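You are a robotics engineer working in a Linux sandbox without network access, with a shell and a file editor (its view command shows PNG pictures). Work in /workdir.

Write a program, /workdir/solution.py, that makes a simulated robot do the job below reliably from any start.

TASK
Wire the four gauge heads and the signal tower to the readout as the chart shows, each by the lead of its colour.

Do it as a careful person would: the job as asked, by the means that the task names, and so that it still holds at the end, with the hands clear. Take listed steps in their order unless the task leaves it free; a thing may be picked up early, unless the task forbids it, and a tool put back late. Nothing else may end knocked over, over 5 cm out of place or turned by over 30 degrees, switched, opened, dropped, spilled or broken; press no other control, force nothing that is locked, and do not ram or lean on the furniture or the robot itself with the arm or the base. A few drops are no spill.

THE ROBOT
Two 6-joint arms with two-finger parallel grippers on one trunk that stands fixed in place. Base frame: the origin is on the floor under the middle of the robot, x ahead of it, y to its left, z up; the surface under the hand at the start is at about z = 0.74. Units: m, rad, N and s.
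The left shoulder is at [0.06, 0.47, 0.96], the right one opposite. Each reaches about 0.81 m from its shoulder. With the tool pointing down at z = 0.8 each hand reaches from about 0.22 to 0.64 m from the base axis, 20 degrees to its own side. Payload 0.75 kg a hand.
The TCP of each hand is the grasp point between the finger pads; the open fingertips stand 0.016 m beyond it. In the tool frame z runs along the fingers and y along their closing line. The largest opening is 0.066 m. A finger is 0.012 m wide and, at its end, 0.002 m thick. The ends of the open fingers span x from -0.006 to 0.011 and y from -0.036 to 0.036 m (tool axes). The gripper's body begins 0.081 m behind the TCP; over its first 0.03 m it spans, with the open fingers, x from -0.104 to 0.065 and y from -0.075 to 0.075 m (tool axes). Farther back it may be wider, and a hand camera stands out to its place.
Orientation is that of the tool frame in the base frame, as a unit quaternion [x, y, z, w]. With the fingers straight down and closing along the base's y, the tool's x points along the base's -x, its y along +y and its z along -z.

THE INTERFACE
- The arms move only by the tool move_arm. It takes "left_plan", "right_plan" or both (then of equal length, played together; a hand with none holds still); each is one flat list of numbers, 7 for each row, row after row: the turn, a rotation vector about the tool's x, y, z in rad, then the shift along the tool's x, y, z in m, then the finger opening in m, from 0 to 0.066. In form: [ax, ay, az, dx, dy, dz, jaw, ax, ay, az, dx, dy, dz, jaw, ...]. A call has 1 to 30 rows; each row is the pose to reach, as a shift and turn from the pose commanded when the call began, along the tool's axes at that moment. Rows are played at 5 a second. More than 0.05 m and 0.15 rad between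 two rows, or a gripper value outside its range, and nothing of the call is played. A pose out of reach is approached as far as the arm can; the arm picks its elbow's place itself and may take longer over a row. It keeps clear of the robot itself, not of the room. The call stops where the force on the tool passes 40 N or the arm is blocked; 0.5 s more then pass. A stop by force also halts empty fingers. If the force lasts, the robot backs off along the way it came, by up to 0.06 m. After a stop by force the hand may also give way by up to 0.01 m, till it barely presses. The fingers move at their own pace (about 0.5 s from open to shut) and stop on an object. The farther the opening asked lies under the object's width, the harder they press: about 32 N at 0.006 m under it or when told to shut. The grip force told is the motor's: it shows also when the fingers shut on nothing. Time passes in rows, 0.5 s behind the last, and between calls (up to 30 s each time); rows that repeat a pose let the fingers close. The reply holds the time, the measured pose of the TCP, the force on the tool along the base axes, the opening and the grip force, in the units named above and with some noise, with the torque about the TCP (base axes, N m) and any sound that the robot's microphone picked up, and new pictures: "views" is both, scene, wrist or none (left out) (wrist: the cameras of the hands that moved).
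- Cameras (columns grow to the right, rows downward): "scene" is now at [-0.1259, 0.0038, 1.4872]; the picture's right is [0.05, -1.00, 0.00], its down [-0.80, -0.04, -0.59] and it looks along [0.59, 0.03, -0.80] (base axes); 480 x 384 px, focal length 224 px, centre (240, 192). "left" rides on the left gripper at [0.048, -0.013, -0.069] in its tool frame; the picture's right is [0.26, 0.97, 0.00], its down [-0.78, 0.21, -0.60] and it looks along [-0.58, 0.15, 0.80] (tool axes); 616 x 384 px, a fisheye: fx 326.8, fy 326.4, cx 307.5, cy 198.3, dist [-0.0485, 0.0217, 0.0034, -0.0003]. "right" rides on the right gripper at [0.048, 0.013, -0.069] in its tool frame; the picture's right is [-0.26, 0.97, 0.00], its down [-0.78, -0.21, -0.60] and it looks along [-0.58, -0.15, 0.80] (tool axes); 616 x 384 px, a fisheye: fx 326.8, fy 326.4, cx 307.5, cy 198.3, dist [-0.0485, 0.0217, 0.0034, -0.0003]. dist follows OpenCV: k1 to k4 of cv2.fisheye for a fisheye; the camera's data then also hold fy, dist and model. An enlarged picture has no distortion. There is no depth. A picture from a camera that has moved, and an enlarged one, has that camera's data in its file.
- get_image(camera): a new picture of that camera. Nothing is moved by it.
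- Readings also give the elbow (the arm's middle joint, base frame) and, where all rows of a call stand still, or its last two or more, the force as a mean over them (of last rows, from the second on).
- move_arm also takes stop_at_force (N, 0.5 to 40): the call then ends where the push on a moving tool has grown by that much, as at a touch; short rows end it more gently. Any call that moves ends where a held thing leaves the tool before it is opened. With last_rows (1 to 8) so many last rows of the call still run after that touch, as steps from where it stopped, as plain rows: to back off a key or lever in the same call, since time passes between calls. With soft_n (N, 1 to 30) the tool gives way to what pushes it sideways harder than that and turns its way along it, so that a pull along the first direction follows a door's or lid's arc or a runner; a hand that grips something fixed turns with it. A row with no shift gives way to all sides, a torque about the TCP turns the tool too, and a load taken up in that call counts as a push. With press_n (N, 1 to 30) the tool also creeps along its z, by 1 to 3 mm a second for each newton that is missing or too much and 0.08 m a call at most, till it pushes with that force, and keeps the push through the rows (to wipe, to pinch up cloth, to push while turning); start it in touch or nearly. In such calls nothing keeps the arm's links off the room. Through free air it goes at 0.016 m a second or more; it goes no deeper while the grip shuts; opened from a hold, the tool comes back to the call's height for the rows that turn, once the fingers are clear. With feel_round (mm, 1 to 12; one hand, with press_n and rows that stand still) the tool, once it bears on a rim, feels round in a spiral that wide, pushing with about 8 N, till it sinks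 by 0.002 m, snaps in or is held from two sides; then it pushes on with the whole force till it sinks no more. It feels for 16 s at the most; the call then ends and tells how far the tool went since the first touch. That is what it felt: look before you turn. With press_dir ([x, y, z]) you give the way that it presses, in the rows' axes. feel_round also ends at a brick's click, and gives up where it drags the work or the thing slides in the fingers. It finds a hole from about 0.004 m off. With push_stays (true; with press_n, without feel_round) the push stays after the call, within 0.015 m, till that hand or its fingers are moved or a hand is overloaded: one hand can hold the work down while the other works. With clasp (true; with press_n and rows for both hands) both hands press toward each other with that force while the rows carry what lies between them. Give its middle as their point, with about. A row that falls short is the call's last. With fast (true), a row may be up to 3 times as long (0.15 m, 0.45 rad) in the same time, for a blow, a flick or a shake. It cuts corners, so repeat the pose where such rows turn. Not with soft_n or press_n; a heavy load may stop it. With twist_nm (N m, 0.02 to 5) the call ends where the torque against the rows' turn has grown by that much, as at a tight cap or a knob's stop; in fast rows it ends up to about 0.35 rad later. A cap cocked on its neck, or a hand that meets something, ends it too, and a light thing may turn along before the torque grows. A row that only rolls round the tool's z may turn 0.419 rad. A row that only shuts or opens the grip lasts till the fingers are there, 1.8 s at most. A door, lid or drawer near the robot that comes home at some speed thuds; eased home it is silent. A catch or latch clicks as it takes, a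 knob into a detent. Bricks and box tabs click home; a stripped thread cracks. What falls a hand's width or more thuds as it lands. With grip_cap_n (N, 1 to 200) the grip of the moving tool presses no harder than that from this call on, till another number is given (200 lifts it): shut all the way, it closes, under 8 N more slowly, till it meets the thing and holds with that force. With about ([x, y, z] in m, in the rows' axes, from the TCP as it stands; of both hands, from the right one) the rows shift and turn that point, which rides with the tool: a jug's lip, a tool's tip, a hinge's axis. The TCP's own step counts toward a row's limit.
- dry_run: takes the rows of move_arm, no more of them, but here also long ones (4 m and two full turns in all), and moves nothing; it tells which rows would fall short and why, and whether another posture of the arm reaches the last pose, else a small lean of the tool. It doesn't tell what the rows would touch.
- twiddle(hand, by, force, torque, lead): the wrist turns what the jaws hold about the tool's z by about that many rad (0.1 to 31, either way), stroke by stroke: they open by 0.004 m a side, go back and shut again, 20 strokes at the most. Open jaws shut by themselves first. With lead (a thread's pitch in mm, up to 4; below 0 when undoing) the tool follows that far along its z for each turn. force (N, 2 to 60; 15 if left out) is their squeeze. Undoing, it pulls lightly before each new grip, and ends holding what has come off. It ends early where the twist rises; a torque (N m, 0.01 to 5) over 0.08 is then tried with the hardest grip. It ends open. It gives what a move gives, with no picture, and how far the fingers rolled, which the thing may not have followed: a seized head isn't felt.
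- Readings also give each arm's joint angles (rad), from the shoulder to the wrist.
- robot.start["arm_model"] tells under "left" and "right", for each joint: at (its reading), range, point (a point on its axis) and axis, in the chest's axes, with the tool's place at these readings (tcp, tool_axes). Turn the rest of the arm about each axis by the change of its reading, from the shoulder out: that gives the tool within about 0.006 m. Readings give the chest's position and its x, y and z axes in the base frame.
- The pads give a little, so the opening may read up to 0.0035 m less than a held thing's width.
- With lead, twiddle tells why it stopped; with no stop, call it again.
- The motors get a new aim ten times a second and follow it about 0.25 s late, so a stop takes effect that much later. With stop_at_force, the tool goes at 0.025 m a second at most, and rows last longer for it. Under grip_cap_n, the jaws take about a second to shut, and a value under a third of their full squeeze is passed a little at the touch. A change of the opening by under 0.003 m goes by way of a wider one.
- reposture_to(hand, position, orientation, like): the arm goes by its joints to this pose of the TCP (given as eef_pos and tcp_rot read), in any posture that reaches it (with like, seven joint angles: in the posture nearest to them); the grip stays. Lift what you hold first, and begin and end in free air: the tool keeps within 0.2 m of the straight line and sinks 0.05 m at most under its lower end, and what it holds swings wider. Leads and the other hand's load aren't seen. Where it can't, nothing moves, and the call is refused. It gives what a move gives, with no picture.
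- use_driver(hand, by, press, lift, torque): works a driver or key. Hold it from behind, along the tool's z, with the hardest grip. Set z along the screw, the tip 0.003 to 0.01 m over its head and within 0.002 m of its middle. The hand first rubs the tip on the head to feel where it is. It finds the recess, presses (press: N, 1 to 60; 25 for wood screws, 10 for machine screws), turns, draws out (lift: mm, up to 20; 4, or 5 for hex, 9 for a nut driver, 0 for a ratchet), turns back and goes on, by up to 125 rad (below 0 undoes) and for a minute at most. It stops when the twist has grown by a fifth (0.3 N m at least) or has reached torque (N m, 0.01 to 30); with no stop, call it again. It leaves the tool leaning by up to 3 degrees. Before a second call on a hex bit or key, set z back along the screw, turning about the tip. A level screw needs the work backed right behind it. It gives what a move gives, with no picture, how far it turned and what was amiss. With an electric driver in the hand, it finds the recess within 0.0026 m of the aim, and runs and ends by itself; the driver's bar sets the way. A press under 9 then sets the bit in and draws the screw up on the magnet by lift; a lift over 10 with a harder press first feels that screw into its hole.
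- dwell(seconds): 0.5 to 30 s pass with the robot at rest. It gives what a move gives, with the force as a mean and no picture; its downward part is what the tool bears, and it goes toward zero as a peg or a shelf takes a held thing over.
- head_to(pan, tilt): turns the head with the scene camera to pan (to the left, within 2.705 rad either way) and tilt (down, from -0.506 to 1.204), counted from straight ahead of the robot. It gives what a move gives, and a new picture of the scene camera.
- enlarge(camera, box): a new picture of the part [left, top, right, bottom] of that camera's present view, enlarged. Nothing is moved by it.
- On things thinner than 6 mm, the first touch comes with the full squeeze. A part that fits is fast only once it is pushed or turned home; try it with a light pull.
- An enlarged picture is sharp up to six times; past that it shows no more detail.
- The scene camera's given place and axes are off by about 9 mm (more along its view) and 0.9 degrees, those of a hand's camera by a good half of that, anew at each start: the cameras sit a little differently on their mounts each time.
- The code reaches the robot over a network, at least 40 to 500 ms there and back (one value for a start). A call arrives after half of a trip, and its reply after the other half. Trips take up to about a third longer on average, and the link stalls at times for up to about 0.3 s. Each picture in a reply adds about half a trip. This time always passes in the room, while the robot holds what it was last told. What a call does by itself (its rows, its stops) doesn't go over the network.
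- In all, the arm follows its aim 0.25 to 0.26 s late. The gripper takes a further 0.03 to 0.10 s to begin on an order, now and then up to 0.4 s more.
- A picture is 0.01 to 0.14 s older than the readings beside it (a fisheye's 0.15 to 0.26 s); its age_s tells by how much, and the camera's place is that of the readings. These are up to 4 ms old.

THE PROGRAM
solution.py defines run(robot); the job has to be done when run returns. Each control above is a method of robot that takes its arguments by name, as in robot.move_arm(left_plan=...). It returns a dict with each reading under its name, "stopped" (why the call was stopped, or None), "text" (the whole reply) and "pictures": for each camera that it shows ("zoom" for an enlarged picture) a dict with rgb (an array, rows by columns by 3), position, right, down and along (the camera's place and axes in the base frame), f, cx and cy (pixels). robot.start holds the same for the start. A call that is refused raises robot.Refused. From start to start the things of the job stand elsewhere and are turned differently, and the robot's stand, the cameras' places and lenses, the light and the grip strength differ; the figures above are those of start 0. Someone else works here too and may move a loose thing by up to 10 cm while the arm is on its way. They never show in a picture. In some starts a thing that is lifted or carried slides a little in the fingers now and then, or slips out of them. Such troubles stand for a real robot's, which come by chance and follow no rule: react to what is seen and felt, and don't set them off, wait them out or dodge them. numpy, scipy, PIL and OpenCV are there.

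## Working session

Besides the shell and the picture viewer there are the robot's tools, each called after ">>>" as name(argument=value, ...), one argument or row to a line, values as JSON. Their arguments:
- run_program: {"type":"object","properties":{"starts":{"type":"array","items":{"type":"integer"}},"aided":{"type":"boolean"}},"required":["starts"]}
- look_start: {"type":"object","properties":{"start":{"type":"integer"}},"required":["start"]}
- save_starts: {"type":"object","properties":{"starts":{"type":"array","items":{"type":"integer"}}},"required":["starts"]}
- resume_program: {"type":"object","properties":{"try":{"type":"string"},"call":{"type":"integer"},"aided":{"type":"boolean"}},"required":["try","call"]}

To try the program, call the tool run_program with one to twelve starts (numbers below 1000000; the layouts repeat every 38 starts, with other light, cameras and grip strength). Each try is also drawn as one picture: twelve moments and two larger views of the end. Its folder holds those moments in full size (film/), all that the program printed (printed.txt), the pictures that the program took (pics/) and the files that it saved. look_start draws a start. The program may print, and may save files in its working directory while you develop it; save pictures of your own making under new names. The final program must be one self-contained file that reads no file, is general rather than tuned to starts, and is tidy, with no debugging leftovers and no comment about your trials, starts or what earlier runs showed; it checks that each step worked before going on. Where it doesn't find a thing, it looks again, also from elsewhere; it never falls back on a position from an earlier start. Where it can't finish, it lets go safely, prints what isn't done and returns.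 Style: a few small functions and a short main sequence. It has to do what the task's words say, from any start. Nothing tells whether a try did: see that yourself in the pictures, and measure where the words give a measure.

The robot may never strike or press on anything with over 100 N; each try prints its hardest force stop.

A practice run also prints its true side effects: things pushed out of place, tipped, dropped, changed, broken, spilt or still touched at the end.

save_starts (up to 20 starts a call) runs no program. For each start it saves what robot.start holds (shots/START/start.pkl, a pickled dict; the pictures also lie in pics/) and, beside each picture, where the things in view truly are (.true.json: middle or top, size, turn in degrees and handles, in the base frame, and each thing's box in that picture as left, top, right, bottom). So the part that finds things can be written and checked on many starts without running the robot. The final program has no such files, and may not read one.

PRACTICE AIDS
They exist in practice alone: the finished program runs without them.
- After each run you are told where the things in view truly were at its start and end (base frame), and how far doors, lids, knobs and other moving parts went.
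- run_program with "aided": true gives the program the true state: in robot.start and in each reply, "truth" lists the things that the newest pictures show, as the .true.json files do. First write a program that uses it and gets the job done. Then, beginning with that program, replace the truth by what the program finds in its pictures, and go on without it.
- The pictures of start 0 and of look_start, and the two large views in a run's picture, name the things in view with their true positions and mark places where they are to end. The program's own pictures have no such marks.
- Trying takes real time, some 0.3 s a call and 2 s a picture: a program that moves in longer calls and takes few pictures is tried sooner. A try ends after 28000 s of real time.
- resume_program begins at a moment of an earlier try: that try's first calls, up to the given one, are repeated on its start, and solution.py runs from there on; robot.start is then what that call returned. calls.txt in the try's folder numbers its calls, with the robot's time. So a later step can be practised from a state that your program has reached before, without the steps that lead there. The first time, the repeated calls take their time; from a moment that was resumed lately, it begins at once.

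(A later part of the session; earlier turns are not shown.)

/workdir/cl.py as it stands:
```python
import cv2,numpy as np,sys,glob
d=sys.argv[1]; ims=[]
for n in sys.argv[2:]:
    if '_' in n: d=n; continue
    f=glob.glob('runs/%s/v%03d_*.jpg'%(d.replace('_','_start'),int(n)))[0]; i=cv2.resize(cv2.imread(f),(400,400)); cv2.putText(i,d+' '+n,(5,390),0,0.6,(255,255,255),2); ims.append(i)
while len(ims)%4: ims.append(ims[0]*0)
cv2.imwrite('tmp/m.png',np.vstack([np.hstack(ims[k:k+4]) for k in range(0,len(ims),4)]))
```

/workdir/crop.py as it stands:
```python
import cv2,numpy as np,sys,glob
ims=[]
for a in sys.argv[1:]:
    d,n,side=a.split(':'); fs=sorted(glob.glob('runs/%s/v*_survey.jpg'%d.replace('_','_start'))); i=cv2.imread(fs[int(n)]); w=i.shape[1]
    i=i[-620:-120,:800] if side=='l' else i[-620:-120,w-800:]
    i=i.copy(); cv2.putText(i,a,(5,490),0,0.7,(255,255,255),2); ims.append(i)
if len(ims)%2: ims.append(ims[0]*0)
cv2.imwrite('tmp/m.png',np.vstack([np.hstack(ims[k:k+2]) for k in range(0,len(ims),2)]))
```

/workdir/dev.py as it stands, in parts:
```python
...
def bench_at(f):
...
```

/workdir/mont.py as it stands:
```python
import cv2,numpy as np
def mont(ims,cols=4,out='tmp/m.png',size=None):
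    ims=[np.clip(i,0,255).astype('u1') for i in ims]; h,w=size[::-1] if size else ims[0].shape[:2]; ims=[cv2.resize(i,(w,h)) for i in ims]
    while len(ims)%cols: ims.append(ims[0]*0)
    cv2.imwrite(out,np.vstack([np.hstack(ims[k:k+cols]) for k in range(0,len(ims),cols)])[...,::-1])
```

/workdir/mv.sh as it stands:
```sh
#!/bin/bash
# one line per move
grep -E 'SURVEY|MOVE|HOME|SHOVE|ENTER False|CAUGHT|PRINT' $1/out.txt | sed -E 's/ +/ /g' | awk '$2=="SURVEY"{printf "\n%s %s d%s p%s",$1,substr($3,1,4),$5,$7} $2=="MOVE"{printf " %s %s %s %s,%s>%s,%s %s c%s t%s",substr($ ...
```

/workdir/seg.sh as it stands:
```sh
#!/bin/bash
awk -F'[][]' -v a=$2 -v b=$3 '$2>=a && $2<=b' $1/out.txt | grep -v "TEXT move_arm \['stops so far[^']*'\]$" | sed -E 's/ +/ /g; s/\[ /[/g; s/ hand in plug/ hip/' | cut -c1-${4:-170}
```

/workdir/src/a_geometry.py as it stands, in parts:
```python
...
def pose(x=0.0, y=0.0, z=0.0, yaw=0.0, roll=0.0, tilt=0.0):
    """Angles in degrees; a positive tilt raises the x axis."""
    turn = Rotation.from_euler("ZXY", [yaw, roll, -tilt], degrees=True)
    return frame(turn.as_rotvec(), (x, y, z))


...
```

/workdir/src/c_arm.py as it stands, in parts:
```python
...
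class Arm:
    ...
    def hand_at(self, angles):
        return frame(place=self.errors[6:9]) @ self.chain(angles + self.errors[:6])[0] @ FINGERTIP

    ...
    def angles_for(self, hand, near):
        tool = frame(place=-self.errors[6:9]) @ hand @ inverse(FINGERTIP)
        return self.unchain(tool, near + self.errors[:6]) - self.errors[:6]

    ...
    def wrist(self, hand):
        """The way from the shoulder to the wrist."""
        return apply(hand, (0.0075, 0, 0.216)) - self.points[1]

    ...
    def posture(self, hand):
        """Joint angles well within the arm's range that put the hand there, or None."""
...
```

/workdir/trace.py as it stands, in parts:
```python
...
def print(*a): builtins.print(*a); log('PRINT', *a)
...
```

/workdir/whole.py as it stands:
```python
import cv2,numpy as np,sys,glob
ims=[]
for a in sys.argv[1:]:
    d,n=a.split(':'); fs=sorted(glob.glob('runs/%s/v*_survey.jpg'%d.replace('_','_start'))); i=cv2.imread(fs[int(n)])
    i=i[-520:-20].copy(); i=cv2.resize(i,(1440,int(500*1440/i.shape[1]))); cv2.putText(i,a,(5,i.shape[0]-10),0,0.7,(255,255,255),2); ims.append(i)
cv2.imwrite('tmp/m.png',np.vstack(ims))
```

View /workdir/tmp/m.png

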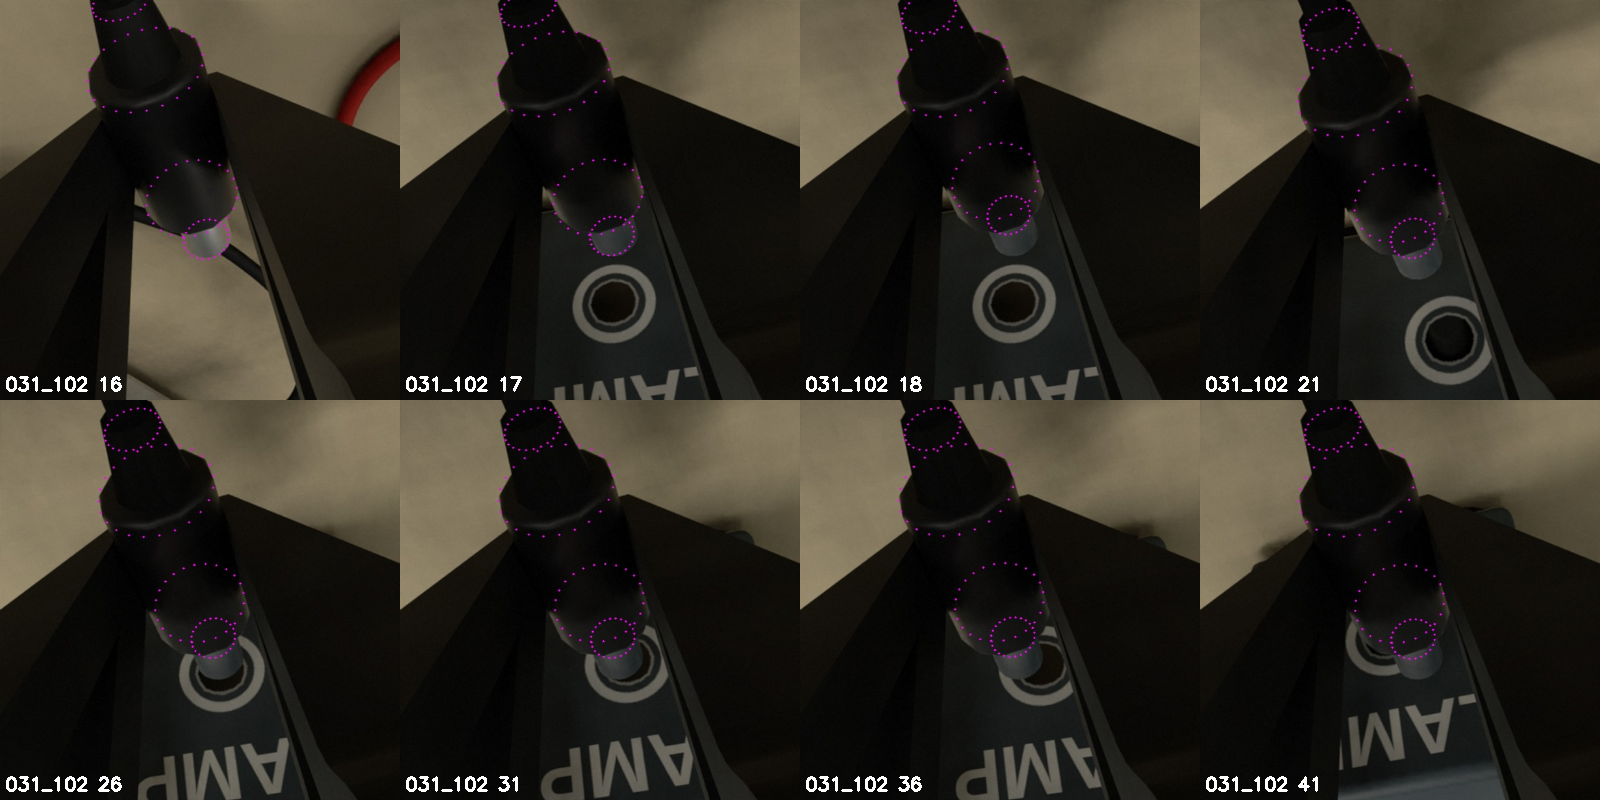

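```bash
cd /workdir && ./seg.sh runs/031_start41 214 231 250 | cut -c1-260; grep -h "left the tool" runs/0[23]*/out.txt | grep TEXT | cut -c1-250 | head; python3 whole.py 031_41:2 031_41:7 031_41:12
```

```text
[214] plug v035_black.jpg (515.6 -21.0 775.0 y-6.2 r0.1 t0.2) d (-0.0 0.0 0.0 y-0.0 r0.0 t0.0) f 0.73 hip (-16.5 0.7 -5.1 y-0.9 r-0.0 t21.6)
[214] ring1 v036_ring.jpg (537.2 -24.5 769.1 y-6.2 r0.0 t-0.0) d (-0.1 -0.1 -0.3 y-0.2 r0.0 t-0.0) f 0.62
[215] go r 1 (501.0 -20.4 764.6 y-7.1 r-0.0 t21.6) err [1. 3.5 2.3] F [-1.9, -1.1, 0.8] 0.0136 
[216] go r 1 (505.0 -20.9 764.6 y-7.1 r-0.0 t21.6) err [1. -0. 0.8] F [-4.5, -6.2, 1.3] 0.0136 
[217] go r 6 (515.9 -22.1 764.6 y-7.1 r-0.0 t21.6) err [-4.1 1.5 -0.5] F [-9.1, -9.4, 1.1] 0.0136 
[217] ENTER True (-9.2 0.5 -0.0 y-0.0 r-0.6 t-0.4)
[218] go r 2 (521.0 -21.6 764.1 y-7.1 r-0.6 t21.1) err [16.1 0.7 41.3] F [-3.0, 1.1, 0.5] 0.0143 push 7
[218] HOME black 1 right (15.7 2.5 41.9 y-0.6 r2.0 t1.8) False 1 [-3.0, 1.1, 0.5]
[219] TEXT move_arm ['stopped in row 3 (right hand): the held thing left the tool; the commanded pose is now the measured one']
[219] PRINT Looking again: the right arm fell short (stopped in row 3 (right hand): the held thing left the tool; the commanded pose is now the measured one).
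[220] go r 1 (533.5 -27.3 785.6 y-8.4 r0.6 t22.7) err [6.5 -0.8 6.9] F [-4.7, -5.1, 0.8] 0.0 
[222] go r 2 (525.3 -28.1 819.0 y-8.9 r0.6 t23.4) err [0.7 -6.1 -11. ] F [5.5, 7.5, -0.7] 0.0161 
[223] go r 16 (280.0 -500.0 1030.0 y-0.0 r-0.0 t0.0) err [-4.1 -1.1 -4.3] F [2.9, -0.8, 0.6] 0.0161 
[231] SURVEY v037_survey.jpg done 2 plugs 7 t 766
[231] HEADS red (491.6 -230.2 770.0 y-15.2 r0.0 t-0.0) 0.65;
[231] MOVE left blue (357.2 84.5 747.3 y42.5 r0.0 t-0.0) grip (-20.0 0.0 -4.4 y-0.0 r0.0 t23.0) connect (555.1 104.7 770.0 y-1.5 r0.0 t-0.0) costs 0.8 0.0 0.0 tangle 0.00
[420] TEXT move_arm ['stopped in row 10 (right hand): the held thing left the tool; the commanded pose is now the measured one']
[356] TEXT move_arm ['stopped in row 2 (left hand): the held thing left the tool; the commanded pose is now the measured one']
[897] TEXT move_arm ['stopped in row 21 (right hand): the held thing left the tool; the commanded pose is now the measured one']
[98] TEXT move_arm ['stopped in row 16 (left hand): the held thing left the tool; the commanded pose is now the measured one']
[440] TEXT move_arm ['stopped in row 1 (left hand): the held thing left the tool; the commanded pose is now the measured one']
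[776] TEXT move_arm ['stopped in row 14 (right hand): the held thing left the tool; the commanded pose is now the measured one']
[360] TEXT move_arm ['stopped in row 17 (left hand): the held thing left the tool; the commanded pose is now the measured one']
[297] TEXT move_arm ['stopped in row 7 (left hand): the held thing left the tool; the commanded pose is now the measured one']
[246] TEXT move_arm ['stopped in row 1 (left hand): the held thing left the tool; the commanded pose is now the measured one']
[394] TEXT move_arm ['stopped in row 14 (left hand): the held thing left the tool; the commanded pose is now the measured one']
```

View /workdir/tmp/m.png

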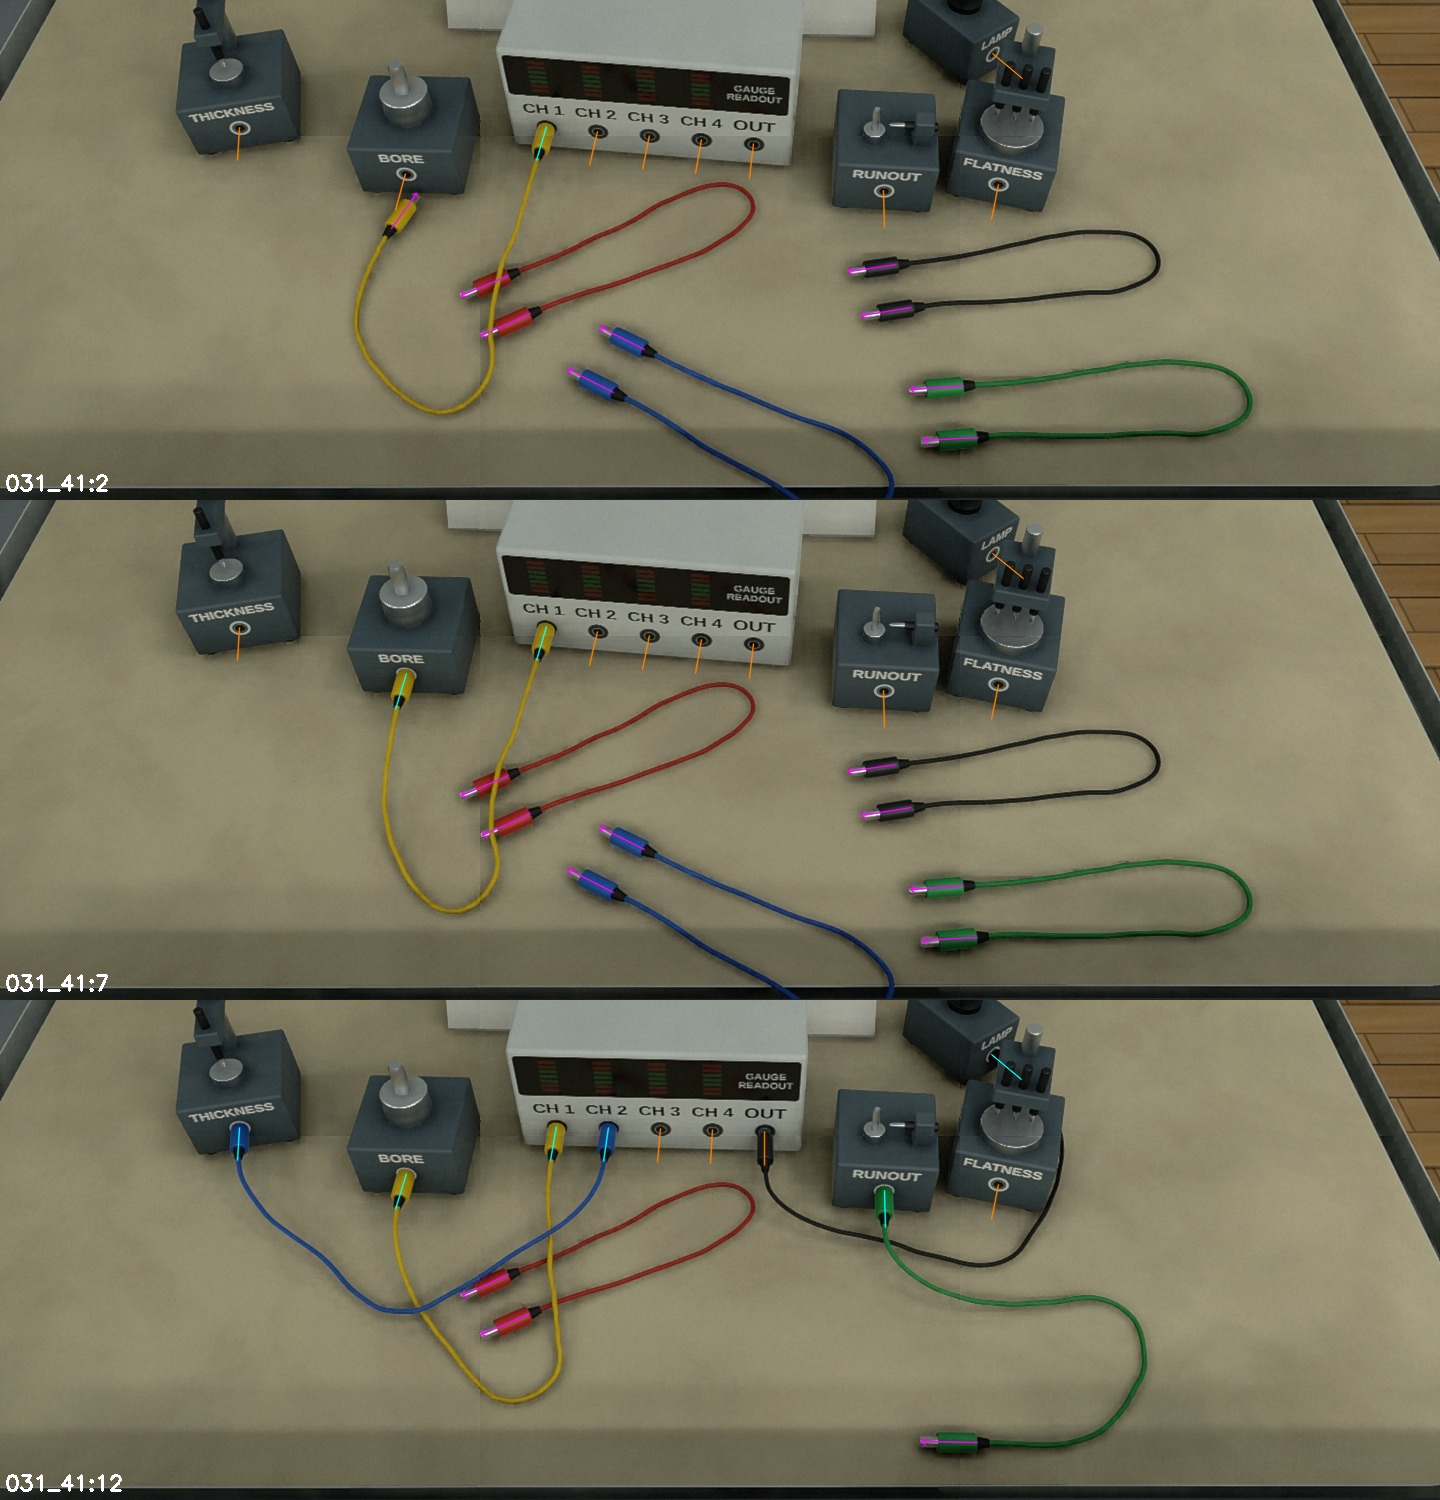

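```bash
cd /workdir && cat > t40.py <<'E'
from dev import *
b,v=bench_at('runs/031_start41/v028_survey.pkl'); arm=b.arms[1]
print(arm.limits.T)
q=None
for x,y,t in ((490,-19,21.6),(501,-20.4,21.6),(505,-20.9,21.6),(511.8,-20.6,21.1),(515.9,-22.1,21.6),(517,-21.2,21.1),(521,-21.6,21.1),(525,-22,21.1)):
    h=pose(x/1e3,y/1e3,.7641,-7.1,0,t); p=arm.posture(h); q=arm.angles_for(h,p if q is None else q)
    print(x,p is not None,q,'%.4f'%np.linalg.norm(arm.wrist(h)),(arm.hand_at(q)-h)[:3,3]*1e3)
b,v=bench_at('runs/031_start102/v013_survey.pkl'); arm=b.arms[1];q=None
for x,y,t in ((615.9,-262.9,15.4),(620.2,-266.2,21.5),(635.8,-277.5,21.4),(640,-280.5,15)):
    h=pose(x/1e3,y/1e3,.767,-34,0,t); p=arm.posture(h); q=arm.angles_for(h,p if q is None else q)
    print(x,p is not None,q,'%.4f'%np.linalg.norm(arm.wrist(h)),(arm.hand_at(q)-h)[:3,3]*1e3)
E
python3 t40.py
```

```text
[[-3.054 -1.815  0.035 -3.054 -1.833 -3.054]
 [ 3.054  1.222  3.107  3.054  2.199  3.054]]
490 True [ 0.908  1.082  0.769 -0.365  1.101  1.107] 0.5830 [-0.006 -0.006 -0.   ]
501 True [ 0.892  1.118  0.697 -0.356  1.13   1.077] 0.5887 [-0.002 -0.002 -0.   ]
505 True [ 0.886  1.132  0.668 -0.353  1.142  1.066] 0.5909 [-0. -0. -0.]
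511.8 False [ 0.875  1.174  0.582 -0.337  1.184  1.036] 0.5964 [-0.005 -0.005 -0.   ]
515.9 False [ 0.871  1.18   0.573 -0.344  1.182  1.033] 0.5969 [-0. -0. -0.]
517 False [ 0.868  1.201  0.528 -0.333  1.207  1.019] 0.5993 [-0.001 -0.001 -0.   ]
521 False [ 0.862  1.226  0.478 -0.329  1.229  1.006] 0.6016 [-0.002 -0.002 -0.   ]
525 False [ 0.857  1.256  0.417 -0.325  1.257  0.99 ] 0.6039 [-0.005 -0.005 -0.   ]
615.9 True [ 0.434  0.99   0.919 -0.29   1.082  1.131] 0.5658 [-0.001 -0.    -0.   ]
620.2 True [ 0.46   0.963  0.998 -0.414  0.999  1.23 ] 0.5569 [-0. -0. -0.]
635.8 True [ 0.429  1.004  0.914 -0.399  1.028  1.18 ] 0.5664 [-0.004 -0.001 -0.   ]
640 True [ 0.387  1.073  0.753 -0.267  1.156  1.058] 0.5818 [-0. -0. -0.]
```

```bash
cd /workdir && grep -h PRINT runs/02[5-9]*/out.txt runs/03*/out.txt | sed -E 's/^\[[0-9]+\] PRINT //; s/(red|green|blue|yellow|black)/C/; s/(left|right) (arm|hand)/S \2/g; s/row [0-9]+/row/; s/at [0-9]+ N/at N/' | cut -c1-110 | sort | uniq -c | sort -rn; ls -d runs/02[5-9]* runs/03* | wc -l; for r in 031_start41 031_start102 031_start58 031_start70 031_start62 030_start35; do grep -B1 "does not lie" runs/$r/out.txt | grep -o "plug v.* f [0-9.]*" | awk -v r=$r '{print r,$2,$NF}' | tr '\n' ';'; echo; done
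```

```text
     27 Looking again: the C plug does not lie as it seemed to.
     24 Looking again: the C plug is not where it was.
     22 Looking again: the C plug did not find its socket.
     16 Looking again: something holds the C plug back.
     13 Looking again: the C plug did not click.
     12 Looking again: the S arm fell short (stopped in row (S hand): the arm was blocked; the commanded pose is now t
     11 Looking again: the fingers missed the C cable.
     11 Looking again: the S arm fell short (stopped in row (S hand): the force on the tool passed its limit at N (the
      9 Not done: the C lead is plugged in at 1 of its 2 ends.
      8 Looking again: the S arm fell short (stopped in row (S hand): the held thing left the tool; the commanded pose
      7 Looking again: the fingers missed the head in the way.
      7 Looking again: the fingers do not hold the C plug.
      7 Looking again: the S hand did not arrive.
      6 Looking again: a head in the way did not follow the hand.
      5 Looking again: the C plug is held too near its pin.
      5 Looking again: out of the S arm's reach.
      4 Looking again: the C plug cannot be pushed in as it is held.
      3 Looking again: the C plug sits badly between the fingers.
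      2 Beginning anew: the S arm fell short (out of reach).
      1 Looking again: the socket for the C plug is not where it was.
45
031_start41 v013_yellow.jpg 0.86;031_start41 v015_yellow.jpg 0.85;031_start41 v017_yellow.jpg 0.85;031_start41 v104_red.jpg 0.81;031_start41 v157_red.jpg 0.81;031_start41 v159_red.jpg 0.80;031_start41 v216_yellow.jpg 0.76;031_start41 v220_yellow.jpg 0.59;031_start41 v222_yellow.jpg 0.67;031_start41 v225_yellow.jpg 0.78;031_start41 v227_yellow.jpg 0.28;
031_start102 v044_black.jpg 0.40;031_start102 v046_black.jpg 0.38;031_start102 v049_black.jpg 0.33;
031_start58 v063_red.jpg 0.87;031_start58 v065_red.jpg 0.84;031_start58 v068_red.jpg 0.85;
031_start70 v015_black.jpg 0.71;
031_start62 v082_red.jpg 0.85;
030_start35 v095_blue.jpg 0.69;
```

```bash
cd /workdir && for r in 031_start41 031_start102 031_start58 031_start70 031_start62 030_start35; do grep -B1 "does not lie" runs/$r/out.txt | grep "plug v" | cut -c1-120 | head -5; done; python3 cl.py 031_41 13 104 031_102 44 031_58 63 031_70 15 031_62 82 030_35 95 031_41 216
```

```text
[117]   plug v013_yellow.jpg (486.3 272.8 746.1 y-21.0 r-0.0 t2.8) d (1.5 0.2 -1.2 y0.4 r-0.0 t2.8) f 0.86 hand in plug 
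[129]   plug v015_yellow.jpg (486.1 272.7 745.9 y-21.0 r-0.0 t2.8) d (1.3 -0.0 -1.4 y0.4 r-0.0 t2.8) f 0.85 hand in plug
[141]   plug v017_yellow.jpg (486.3 272.4 746.1 y-21.1 r-0.0 t2.9) d (1.6 -0.3 -1.2 y0.1 r-0.0 t2.9) f 0.85 hand in plug
[680]   plug v104_red.jpg (373.2 157.6 743.1 y100.9 r-0.0 t1.2) d (2.8 -0.9 -4.3 y0.5 r-0.0 t1.2) f 0.81 hand in plug (-
[874]   plug v157_red.jpg (376.7 110.4 742.8 y109.6 r-0.0 t0.7) d (4.1 -0.4 -4.6 y1.0 r-0.0 t0.7) f 0.81 hand in plug (-
[225]   plug v044_black.jpg (384.5 -126.4 744.5 y99.5 r-0.3 t-3.7) d (8.6 0.7 -2.9 y-8.5 r-0.3 t-3.7) f 0.40 hand in plu
[239]   plug v046_black.jpg (383.9 -129.6 747.9 y103.2 r0.1 t1.5) d (5.6 2.3 0.5 y-4.9 r0.1 t1.5) f 0.38 hand in plug (-
[275]   plug v049_black.jpg (382.2 -136.5 750.0 y91.6 r0.2 t2.8) d (-0.2 2.0 2.7 y-6.4 r0.2 t2.8) f 0.33 hand in plug (-
[338]   plug v063_red.jpg (403.8 -342.4 750.4 y-5.6 r-0.2 t10.2) d (-0.4 -0.1 -0.1 y-0.2 r0.0 t0.1) f 0.87 hand in plug 
[352]   plug v065_red.jpg (403.9 -342.3 750.5 y-5.3 r-0.3 t9.9) d (-1.7 0.9 3.2 y3.2 r-0.3 t9.9) f 0.84 hand in plug (-1
[368]   plug v068_red.jpg (404.2 -342.9 750.3 y-5.0 r-0.3 t10.4) d (0.3 -0.8 -0.7 y0.4 r-0.0 t0.3) f 0.85 hand in plug (
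[105]   plug v015_black.jpg (431.7 -145.7 747.0 y72.9 r-0.0 t1.5) d (3.1 1.2 -0.3 y1.0 r-0.0 t1.5) f 0.71 hand in plug (
[360]   plug v082_red.jpg (482.2 2.5 746.6 y65.4 r0.0 t1.4) d (1.7 -0.6 -0.7 y-0.2 r0.0 t1.4) f 0.85 hand in plug (-19.1
[406]   plug v095_blue.jpg (377.6 -170.5 746.9 y-58.6 r0.0 t-1.7) d (5.2 0.5 -0.5 y1.9 r0.0 t-1.7) f 0.69 hand in plug (
```

View /workdir/tmp/m.png

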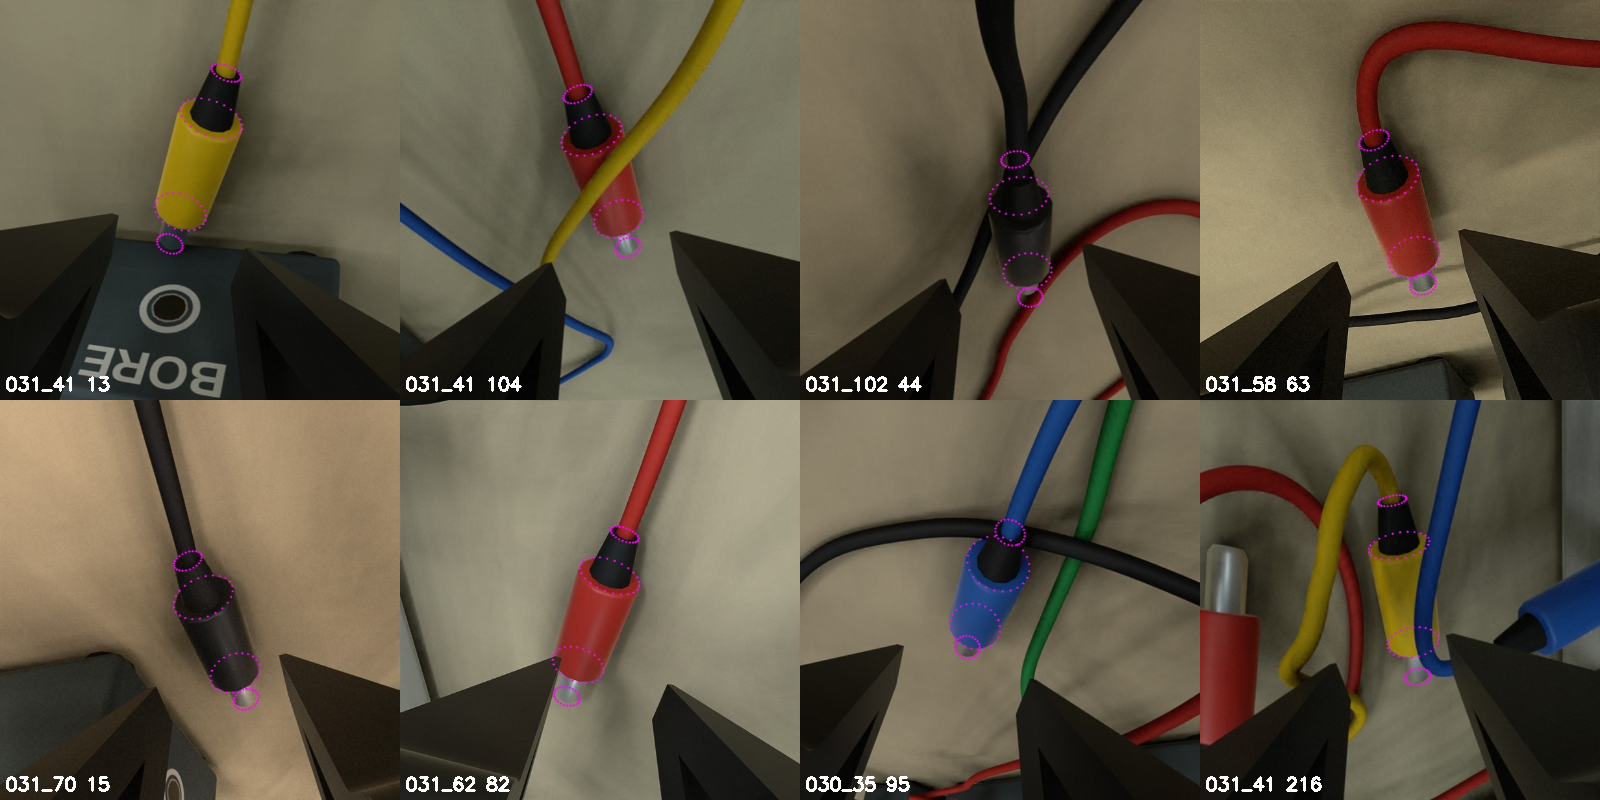

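```bash
cd /workdir && grep "HOME.*False" runs/02[5-9]*/out.txt runs/03*/out.txt | sed -E 's/runs.//; s/.out.txt//; s/ +/ /g' | cut -c1-140; echo; grep -B2 "TEXT.*force on the tool" runs/029*/out.txt runs/031*/out.txt | sed -E 's/runs.//; s/.out.txt//; s/ +/ /g' | cut -c1-170
```

```text
026_start21:[763] HOME blue 1 right (12.7 0.4 39.3 y-1.3 r2.1 t0.9) False 1 [-15.4, -15.5, -3.0]
026_start26:[905] HOME yellow 1 right (6.2 2.6 1.8 y1.7 r-0.1 t0.7) False 7 [-11.8, 4.2, -4.1]
026_start26:[1066] HOME blue 1 right (5.1 4.0 1.5 y1.4 r0.2 t0.9) False 6 [-13.1, 0.1, -2.1]
026_start26:[1626] HOME blue 1 right (7.5 3.4 2.3 y1.3 r0.1 t0.9) False 7 [-12.2, 4.2, -2.9]
027_start11:[147] HOME black 2 right (-3.2 1.8 -3.9 y-0.1 r23.7 t-1.3) False 3 [-25.0, -3.3, 6.3]
027_start21:[642] HOME blue 1 right (3.6 0.4 18.3 y-0.4 r0.9 t-0.9) False 1 [-15.4, -9.9, -2.4]
028_start11:[148] HOME black 2 right (-2.7 1.1 -4.7 y-0.6 r24.0 t-1.5) False 4 [-24.0, -2.3, 10.1]
028_start21:[403] HOME blue 1 right (21.7 0.9 55.2 y-0.7 r3.0 t2.1) False 1 [-16.3, -17.8, -3.2]
028_start26:[180] HOME black 2 right (-5.4 0.3 -1.3 y0.0 r7.3 t-0.4) False 4 [5.5, 3.3, 4.4]
028_start26:[219] HOME black 2 right (-6.1 -0.2 -3.2 y0.2 r6.9 t-0.2) False 4 [4.3, 2.9, 4.3]
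028_start26:[635] HOME black 2 right (-4.9 -0.1 -3.8 y0.8 r7.4 t0.3) False 4 [6.1, 3.1, 3.9]
029_start32:[358] HOME red 2 right (-1.8 2.3 0.6 y-4.3 r1.7 t-1.0) False 5 [-23.1, -0.2, 4.3]
029_start37:[246] HOME red 1 left (-2.3 3.2 2.1 y0.4 r0.1 t-0.1) False 1 [-0.5, -0.4, -0.6]
031_start41:[218] HOME black 1 right (15.7 2.5 41.9 y-0.6 r2.0 t1.8) False 1 [-3.0, 1.1, 0.5]

029_start32-[171] go r 2 (340.4 -230.4 780.3 y22.1 r-8.0 t23.0) err [-3.2 -1.2 -7.9] F [0.2, 0.0, -3.3] 0.0137 
029_start32-[172] plug v029_green.jpg (355.5 -225.9 774.5 y20.7 r-8.3 t-4.4) d (-0.9 -2.0 -2.2 y-1.8 r-0.1 t-3.6) f 0.69 hand in plug (-19.0 1.4 -3.4 y1.8 r-0.1 t26.6)
029_start32:[173] TEXT move_arm ['heard: pop', 'stopped in row 13 (right hand): the force on the tool passed its limit at 46 N (the readings are from after the stop); the
--
029_start32-[204] go r 1 (493.4 18.0 764.3 y0.7 r8.0 t22.6) err [ 2.7 -3.5 -7.7] F [6.6, 7.6, -2.8] 0.0133 
029_start32-[204] PRINT Looking again: something holds the green plug back.
029_start32:[205] TEXT move_arm ['stopped in row 17 (right hand): the force on the tool passed its limit at 40 N (the readings are from after the stop); the commanded pos
--
029_start46-[360] go r 2 (327.9 -320.9 739.0 y-7.8 r0.0 t23.0) err [0.1 1.7 1.1] F [-3.9, -1.0, 4.1] 0.0237 
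029_start46-[361] go r 2 (327.9 -320.9 737.0 y-7.8 r0.0 t23.0) err [0.3 1.9 3. ] F [-9.7, -4.3, 16.9] 0.0244 
029_start46:[362] TEXT move_arm ['stopped in row 1 (right hand): the force on the tool passed its limit at 40 N (the readings are from after the stop); the commanded pose
--
031_start41-[994] go r 3 (395.5 47.7 778.8 y99.4 r0.0 t16.2) err [ -2.6 -2.4 -16.1] F [4.0, 5.4, -3.2] 0.0136 
031_start41-[995] plug v164_red.jpg (389.9 66.3 767.4 y100.2 r0.8 t-0.2) d (0.2 -0.4 0.3 y0.8 r0.0 t-0.4) f 0.67 hand in plug (-21.2 0.7 -4.8 y-0.8 r0.0 t15.4)
031_start41:[996] TEXT move_arm ['stopped in row 14 (right hand): the force on the tool passed its limit at 40 N (the readings are from after the stop); the commanded pos
--
031_start41-[1071] go r 2 (414.4 42.9 780.5 y79.8 r-0.1 t27.9) err [ 3.6 -2.3 -7.2] F [9.2, 11.5, -7.5] 0.015 
031_start41-[1072] plug v170_red.jpg (420.9 57.6 777.2 y79.6 r-0.2 t3.7) d (-2.5 0.3 -2.0 y0.3 r0.0 t-1.2) f 0.75 hand in plug (-17.5 -0.2 -2.8 y-0.3 r0.0 t24.2)
031_start41:[1073] TEXT move_arm ['stopped in row 6 (right hand): the force on the tool passed its limit at 40 N (the readings are from after the stop); the commanded pos
--
031_start54-[160] go r 1 (321.9 -228.9 750.2 y68.0 r-0.0 t24.8) err [-1.7 -0.6 -0.9] F [-2.4, -0.9, 1.9] 0.0296 
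031_start54-[161] go r 1 (322.0 -228.6 741.2 y68.0 r-0.0 t24.8) err [ 1.5 -1.3 0.6] F [-0.6, -1.5, 2.4] 0.0296 
031_start54:[162] TEXT move_arm ['stopped in row 1 (right hand): the force on the tool passed its limit at 60 N (the readings are from after the stop); the commanded pose
--
031_start70-[498] plug v109_green.jpg (305.5 -189.9 747.3 y45.1 r0.0 t1.4) d (1.0 -0.3 0.2 y-0.0 r0.0 t0.2) f 0.65 hand in plug (-20.4 -2.7 12.4 y0.3 r15.9 t22.9)
031_start70-[499] go r 1 (292.3 -205.0 751.2 y45.5 r16.0 t24.4) err [-1.1 -0.4 -1.5] F [-1.4, -0.1, 3.2] 0.0255 
031_start70:[500] TEXT move_arm ['stopped in row 2 (right hand): the force on the tool passed its limit at 41 N (the readings are from after the stop); the commanded pose
--
031_start72-[331] go l 2 (434.8 144.1 743.0 y-63.9 r0.0 t23.0) err [-1.5 -0.7 -0.1] F [-6.0, 7.0, 9.3] 0.0238 
031_start72-[333] go l 1 (434.8 144.1 750.0 y-63.9 r0.0 t23.0) err [-5.5 -2.3 -7.1] F [0.5, -0.7, -2.5] 0.0023 
031_start72:[334] TEXT move_arm ['stopped in row 4 (left hand): the force on the tool passed its limit at 40 N (the readings are from after the stop); the commanded pose 
```

```bash
cd /workdir && ./seg.sh runs/031_start54 155 165 160; ./seg.sh runs/031_start70 495 503 160; ./mv.sh runs/031_start70 | cut -c1-130;  ./mv.sh runs/031_start72 | cut -c1-130
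```

```text
[155] go r 19 (321.1 -232.0 788.0 y67.3 r0.0 t23.0) err [2.7 2. -0.3] F [0.6, 0.4, 1.7] 0.0296 
[156] go r 1 (321.1 -232.0 773.0 y67.3 r0.0 t23.0) err [1.2 1.8 0.7] F [0.2, 0.3, 0.5] 0.0296 
[157] plug v023_green.jpg (329.2 -210.1 746.0 y68.2 r-0.0 t2.4) d (3.3 1.0 -1.3 y1.0 r-0.0 t2.4) f 0.78 hip (-20.0 -1.1 28.5 y-0.6 r-0.5 t20.9)
[158] go r 1 (321.5 -229.2 758.7 y68.2 r-0.0 t25.4) err [0.9 1.4 1. ] F [-0.2, 0.5, 1.2] 0.0296 
[159] plug v024_green.jpg (329.4 -210.2 746.3 y68.0 r-0.0 t1.8) d (-0.0 -0.3 0.3 y-0.2 r-0.0 t-0.6) f 0.78 hip (-18.5 -0.1 14.1 y0.0 r-0.3 t23.8)
[160] go r 1 (321.9 -228.9 750.2 y68.0 r-0.0 t24.8) err [-1.7 -0.6 -0.9] F [-2.4, -0.9, 1.9] 0.0296 
[161] go r 1 (322.0 -228.6 741.2 y68.0 r-0.0 t24.8) err [1.5 -1.3 0.6] F [-0.6, -1.5, 2.4] 0.0296 
[162] TEXT move_arm ['stopped in row 1 (right hand): the force on the tool passed its limit at 60 N (the readings are from after the stop); the commanded pose i
[162] PRINT Looking again: the right arm fell short (stopped in row 1 (right hand): the force on the tool passed its limit at 60 N (the readings are from after 
[163] go r 5 (321.1 -232.0 745.0 y67.3 r0.0 t23.0) err [1.4 0.2 -3. ] F [0.1, -1.9, 0.6] 0.0144 
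[164] go r 1 (322.6 -231.7 742.0 y66.9 r-0.4 t22.9) err [1.7 0.7 0.3] F [-0.4, -1.1, 1.4] 0.0144 
[495] go r 1 (295.6 -212.5 772.0 y47.9 r16.0 t23.0) err [-0.4 1. 1.6] F [0.8, 0.0, 1.2] 0.0255 
[496] plug v108_green.jpg (304.6 -190.4 747.0 y45.1 r0.0 t1.2) d (2.4 1.1 -0.3 y-2.8 r0.0 t1.2) f 0.68 hip (-21.1 -8.3 26.9 y2.5 r16.0 t21.9)
[497] go r 1 (292.9 -207.4 759.7 y45.5 r16.0 t24.2) err [-0.1 0.9 -0.6] F [0.6, 0.0, 1.7] 0.0255 
[498] plug v109_green.jpg (305.5 -189.9 747.3 y45.1 r0.0 t1.4) d (1.0 -0.3 0.2 y-0.0 r0.0 t0.2) f 0.65 hip (-20.4 -2.7 12.4 y0.3 r15.9 t22.9)
[499] go r 1 (292.3 -205.0 751.2 y45.5 r16.0 t24.4) err [-1.1 -0.4 -1.5] F [-1.4, -0.1, 3.2] 0.0255 
[500] TEXT move_arm ['stopped in row 2 (right hand): the force on the tool passed its limit at 41 N (the readings are from after the stop); the commanded pose i
[500] PRINT Looking again: the right arm fell short (stopped in row 2 (right hand): the force on the tool passed its limit at 41 N (the readings are from after 
[501] go r 2 (288.5 -220.3 777.9 y44.3 r16.5 t24.4) err [3.7 0.4 3.9] F [3.0, 2.4, -2.7] 0.0252 
[502] go r 23 (280.0 -500.0 1030.0 y-0.0 r-0.0 t0.0) err [-1.8 -1.5 3. ] F [-2.3, 0.8, -2.2] 0.0252 

[63] v002 d0 p10 r black connect 385,-135>543,-30 r0.0 c0.8 t0.00 True/1
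[102] v014 d1 p9 r black connect 431,-149>493,-349 r0.0 c1.8 t0.00 !the black plug does not lie as it seemed to.
[116] v016 d1 p9 r black hand_over 432,-149>430,-330 r0.0 c4.2 t0.00
[140] v020 d1 p9 r black connect 441,-341>493,-349 r0.0 c1.8 t0.00 !out of the right arm's reach.
[164] v024 d1 p9 r black tug 349,-308>340,-218 r0.0 c4.3 t0.00
[186] v025 d1 p9 r black connect 426,-327>493,-349 r-8.0 c2.9 t0.00 True/2
[218] v034 d2 p8 l red connect 491,158>542,61 r0.0 c0.8 t0.02 True/2
[250] v043 d3 p7 l red hand_over 453,179>400,-90 r-8.0 c4.5 t0.02
[274] v047 d3 p7 r red connect 399,-96>537,-260 r0.0 c2.2 t0.12 True/1
[305] v056 d4 p6 l yellow connect 407,236>522,256 r0.0 c0.5 t0.00 True/1
[336] v065 d5 p5 l yellow connect 366,247>541,153 r0.0 c0.8 t0.00 True/3
[369] v074 d6 p4 l blue connect 287,91>542,107 r0.0 c1.2 t0.01 True/2
[401] v083 d7 p3 l blue connect 330,96>627,404 r-8.0 c1.8 t0.01 miss True/1
[441] v097 d8 p2 r green tug 308,-235>313,-305 r0.0 c4.7 t0.42
[462] v098 d8 p2 r green connect 330,-265>467,-127 r0.0 c0.8 t0.00 True/1
[493] v107 d9 p1 r green connect 303,-193>543,15 r8.0 c1.8 t0.00 !the right arm fell short (stopped in row 2 (right hand): the
[512] v110 d9 p1 r green hand_over 303,-192>340,0 r0.0 c4.3 t0.00
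[536] v114 d9 p1 l green connect 340,-10>543,15 r-8.0 c2.3 t0.00 True/3
[569] v123 d10 p0

[58] v002 d0 p10 l yellow connect 406,278>524,157 r0.0 c0.7 t0.00 True/2
[88] v011 d1 p9 l yellow connect 484,268>505,298 r0.0 c1.9 t0.13 True/1
[117] v020 d2 p8 l blue connect 343,110>532,112 r0.0 c0.9 t0.00 True/3
[149] v029 d3 p7 l blue connect 301,96>640,390 r0.0 c2.2 t0.02 True/1
[179] v038 d4 p6 r black connect 443,-89>556,-23 r0.0 c0.5 t0.00 True/2
[209] v047 d5 p5 r black connect 359,76>534,-346 r0.0 c1.8 t0.00 True/1
[238] v056 d6 p4 r green connect 292,-122>521,-135 r0.0 c1.0 t0.00 True/1
[267] v065 d7 p3 r green connect 260,-152>548,22 r16.0 c1.8 t0.02 True/1
[296] v074 d8 p2 l red connect 360,193>540,67 r0.0 c2.0 t0.08 True/2
[326] v083 d9 p1 l red tug 431,151>433,61 r0.0 c6.6 t0.56 !the left arm fell short (stopped in row 4 (left hand): the f
[346] v084 d9 p1 l red hand_over 406,200>310,30 r-8.0 c8.9 t0.38 caught9
[373] v089 d9 p1 r red connect 281,24>531,-252 r0.0 c3.3 t0.15 miss miss miss True/1
[426] v113 d10 p0
```

```bash
cd /workdir && python3 cl.py 031_54 24 031_70 109 031_70 22 031_70 23; cp tmp/m.png tmp/a.png; python3 crop.py 031_72:9:l 031_72:10:l; python3 -c "
import cv2,numpy as np
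cv2.imwrite('tmp/m.png',np.vstack([cv2.imread('tmp/a.png'),cv2.imread('tmp/m.png')]))"; ./seg.sh runs/031_start70 146 152 160
```

```text
[146] go r 1 (427.4 -351.2 751.3 y38.7 r8.0 t24.2) err [-1.1 0.9 -0.2] F [1.7, 1.0, 2.1] 0.0278 
[147] go r 1 (426.8 -350.1 742.4 y38.7 r8.0 t24.2) err [-0.2 -0.3 2.3] F [-12.3, -5.5, 16.6] 0.0266 
[149] go r 2 (429.6 -354.9 782.0 y38.7 r8.0 t24.2) err [-1.3 -0.2 -2.8] F [-0.6, 1.2, -2.9] 0.0137 
[150] plug v023_black.jpg (444.7 -344.0 783.2 y37.7 r8.2 t-0.0) d (-0.1 -0.8 -0.5 y-0.6 r-0.0 t-0.7) f 0.71 hip (-19.9 0.6 -4.1 y0.6 r-0.0 t23.7)
[150] PRINT Looking again: out of the right arm's reach.
[151] go r 4 (425.2 -353.3 745.0 y36.9 r8.0 t23.0) err [2.3 0.4 0.3] F [0.0, 0.3, 1.0] 0.0137 
[152] go r 1 (427.5 -352.8 745.3 y37.2 r7.9 t23.0) err [-0.6 -0.4 -0.3] F [0.7, 0.2, -0.5] 0.0137 
```

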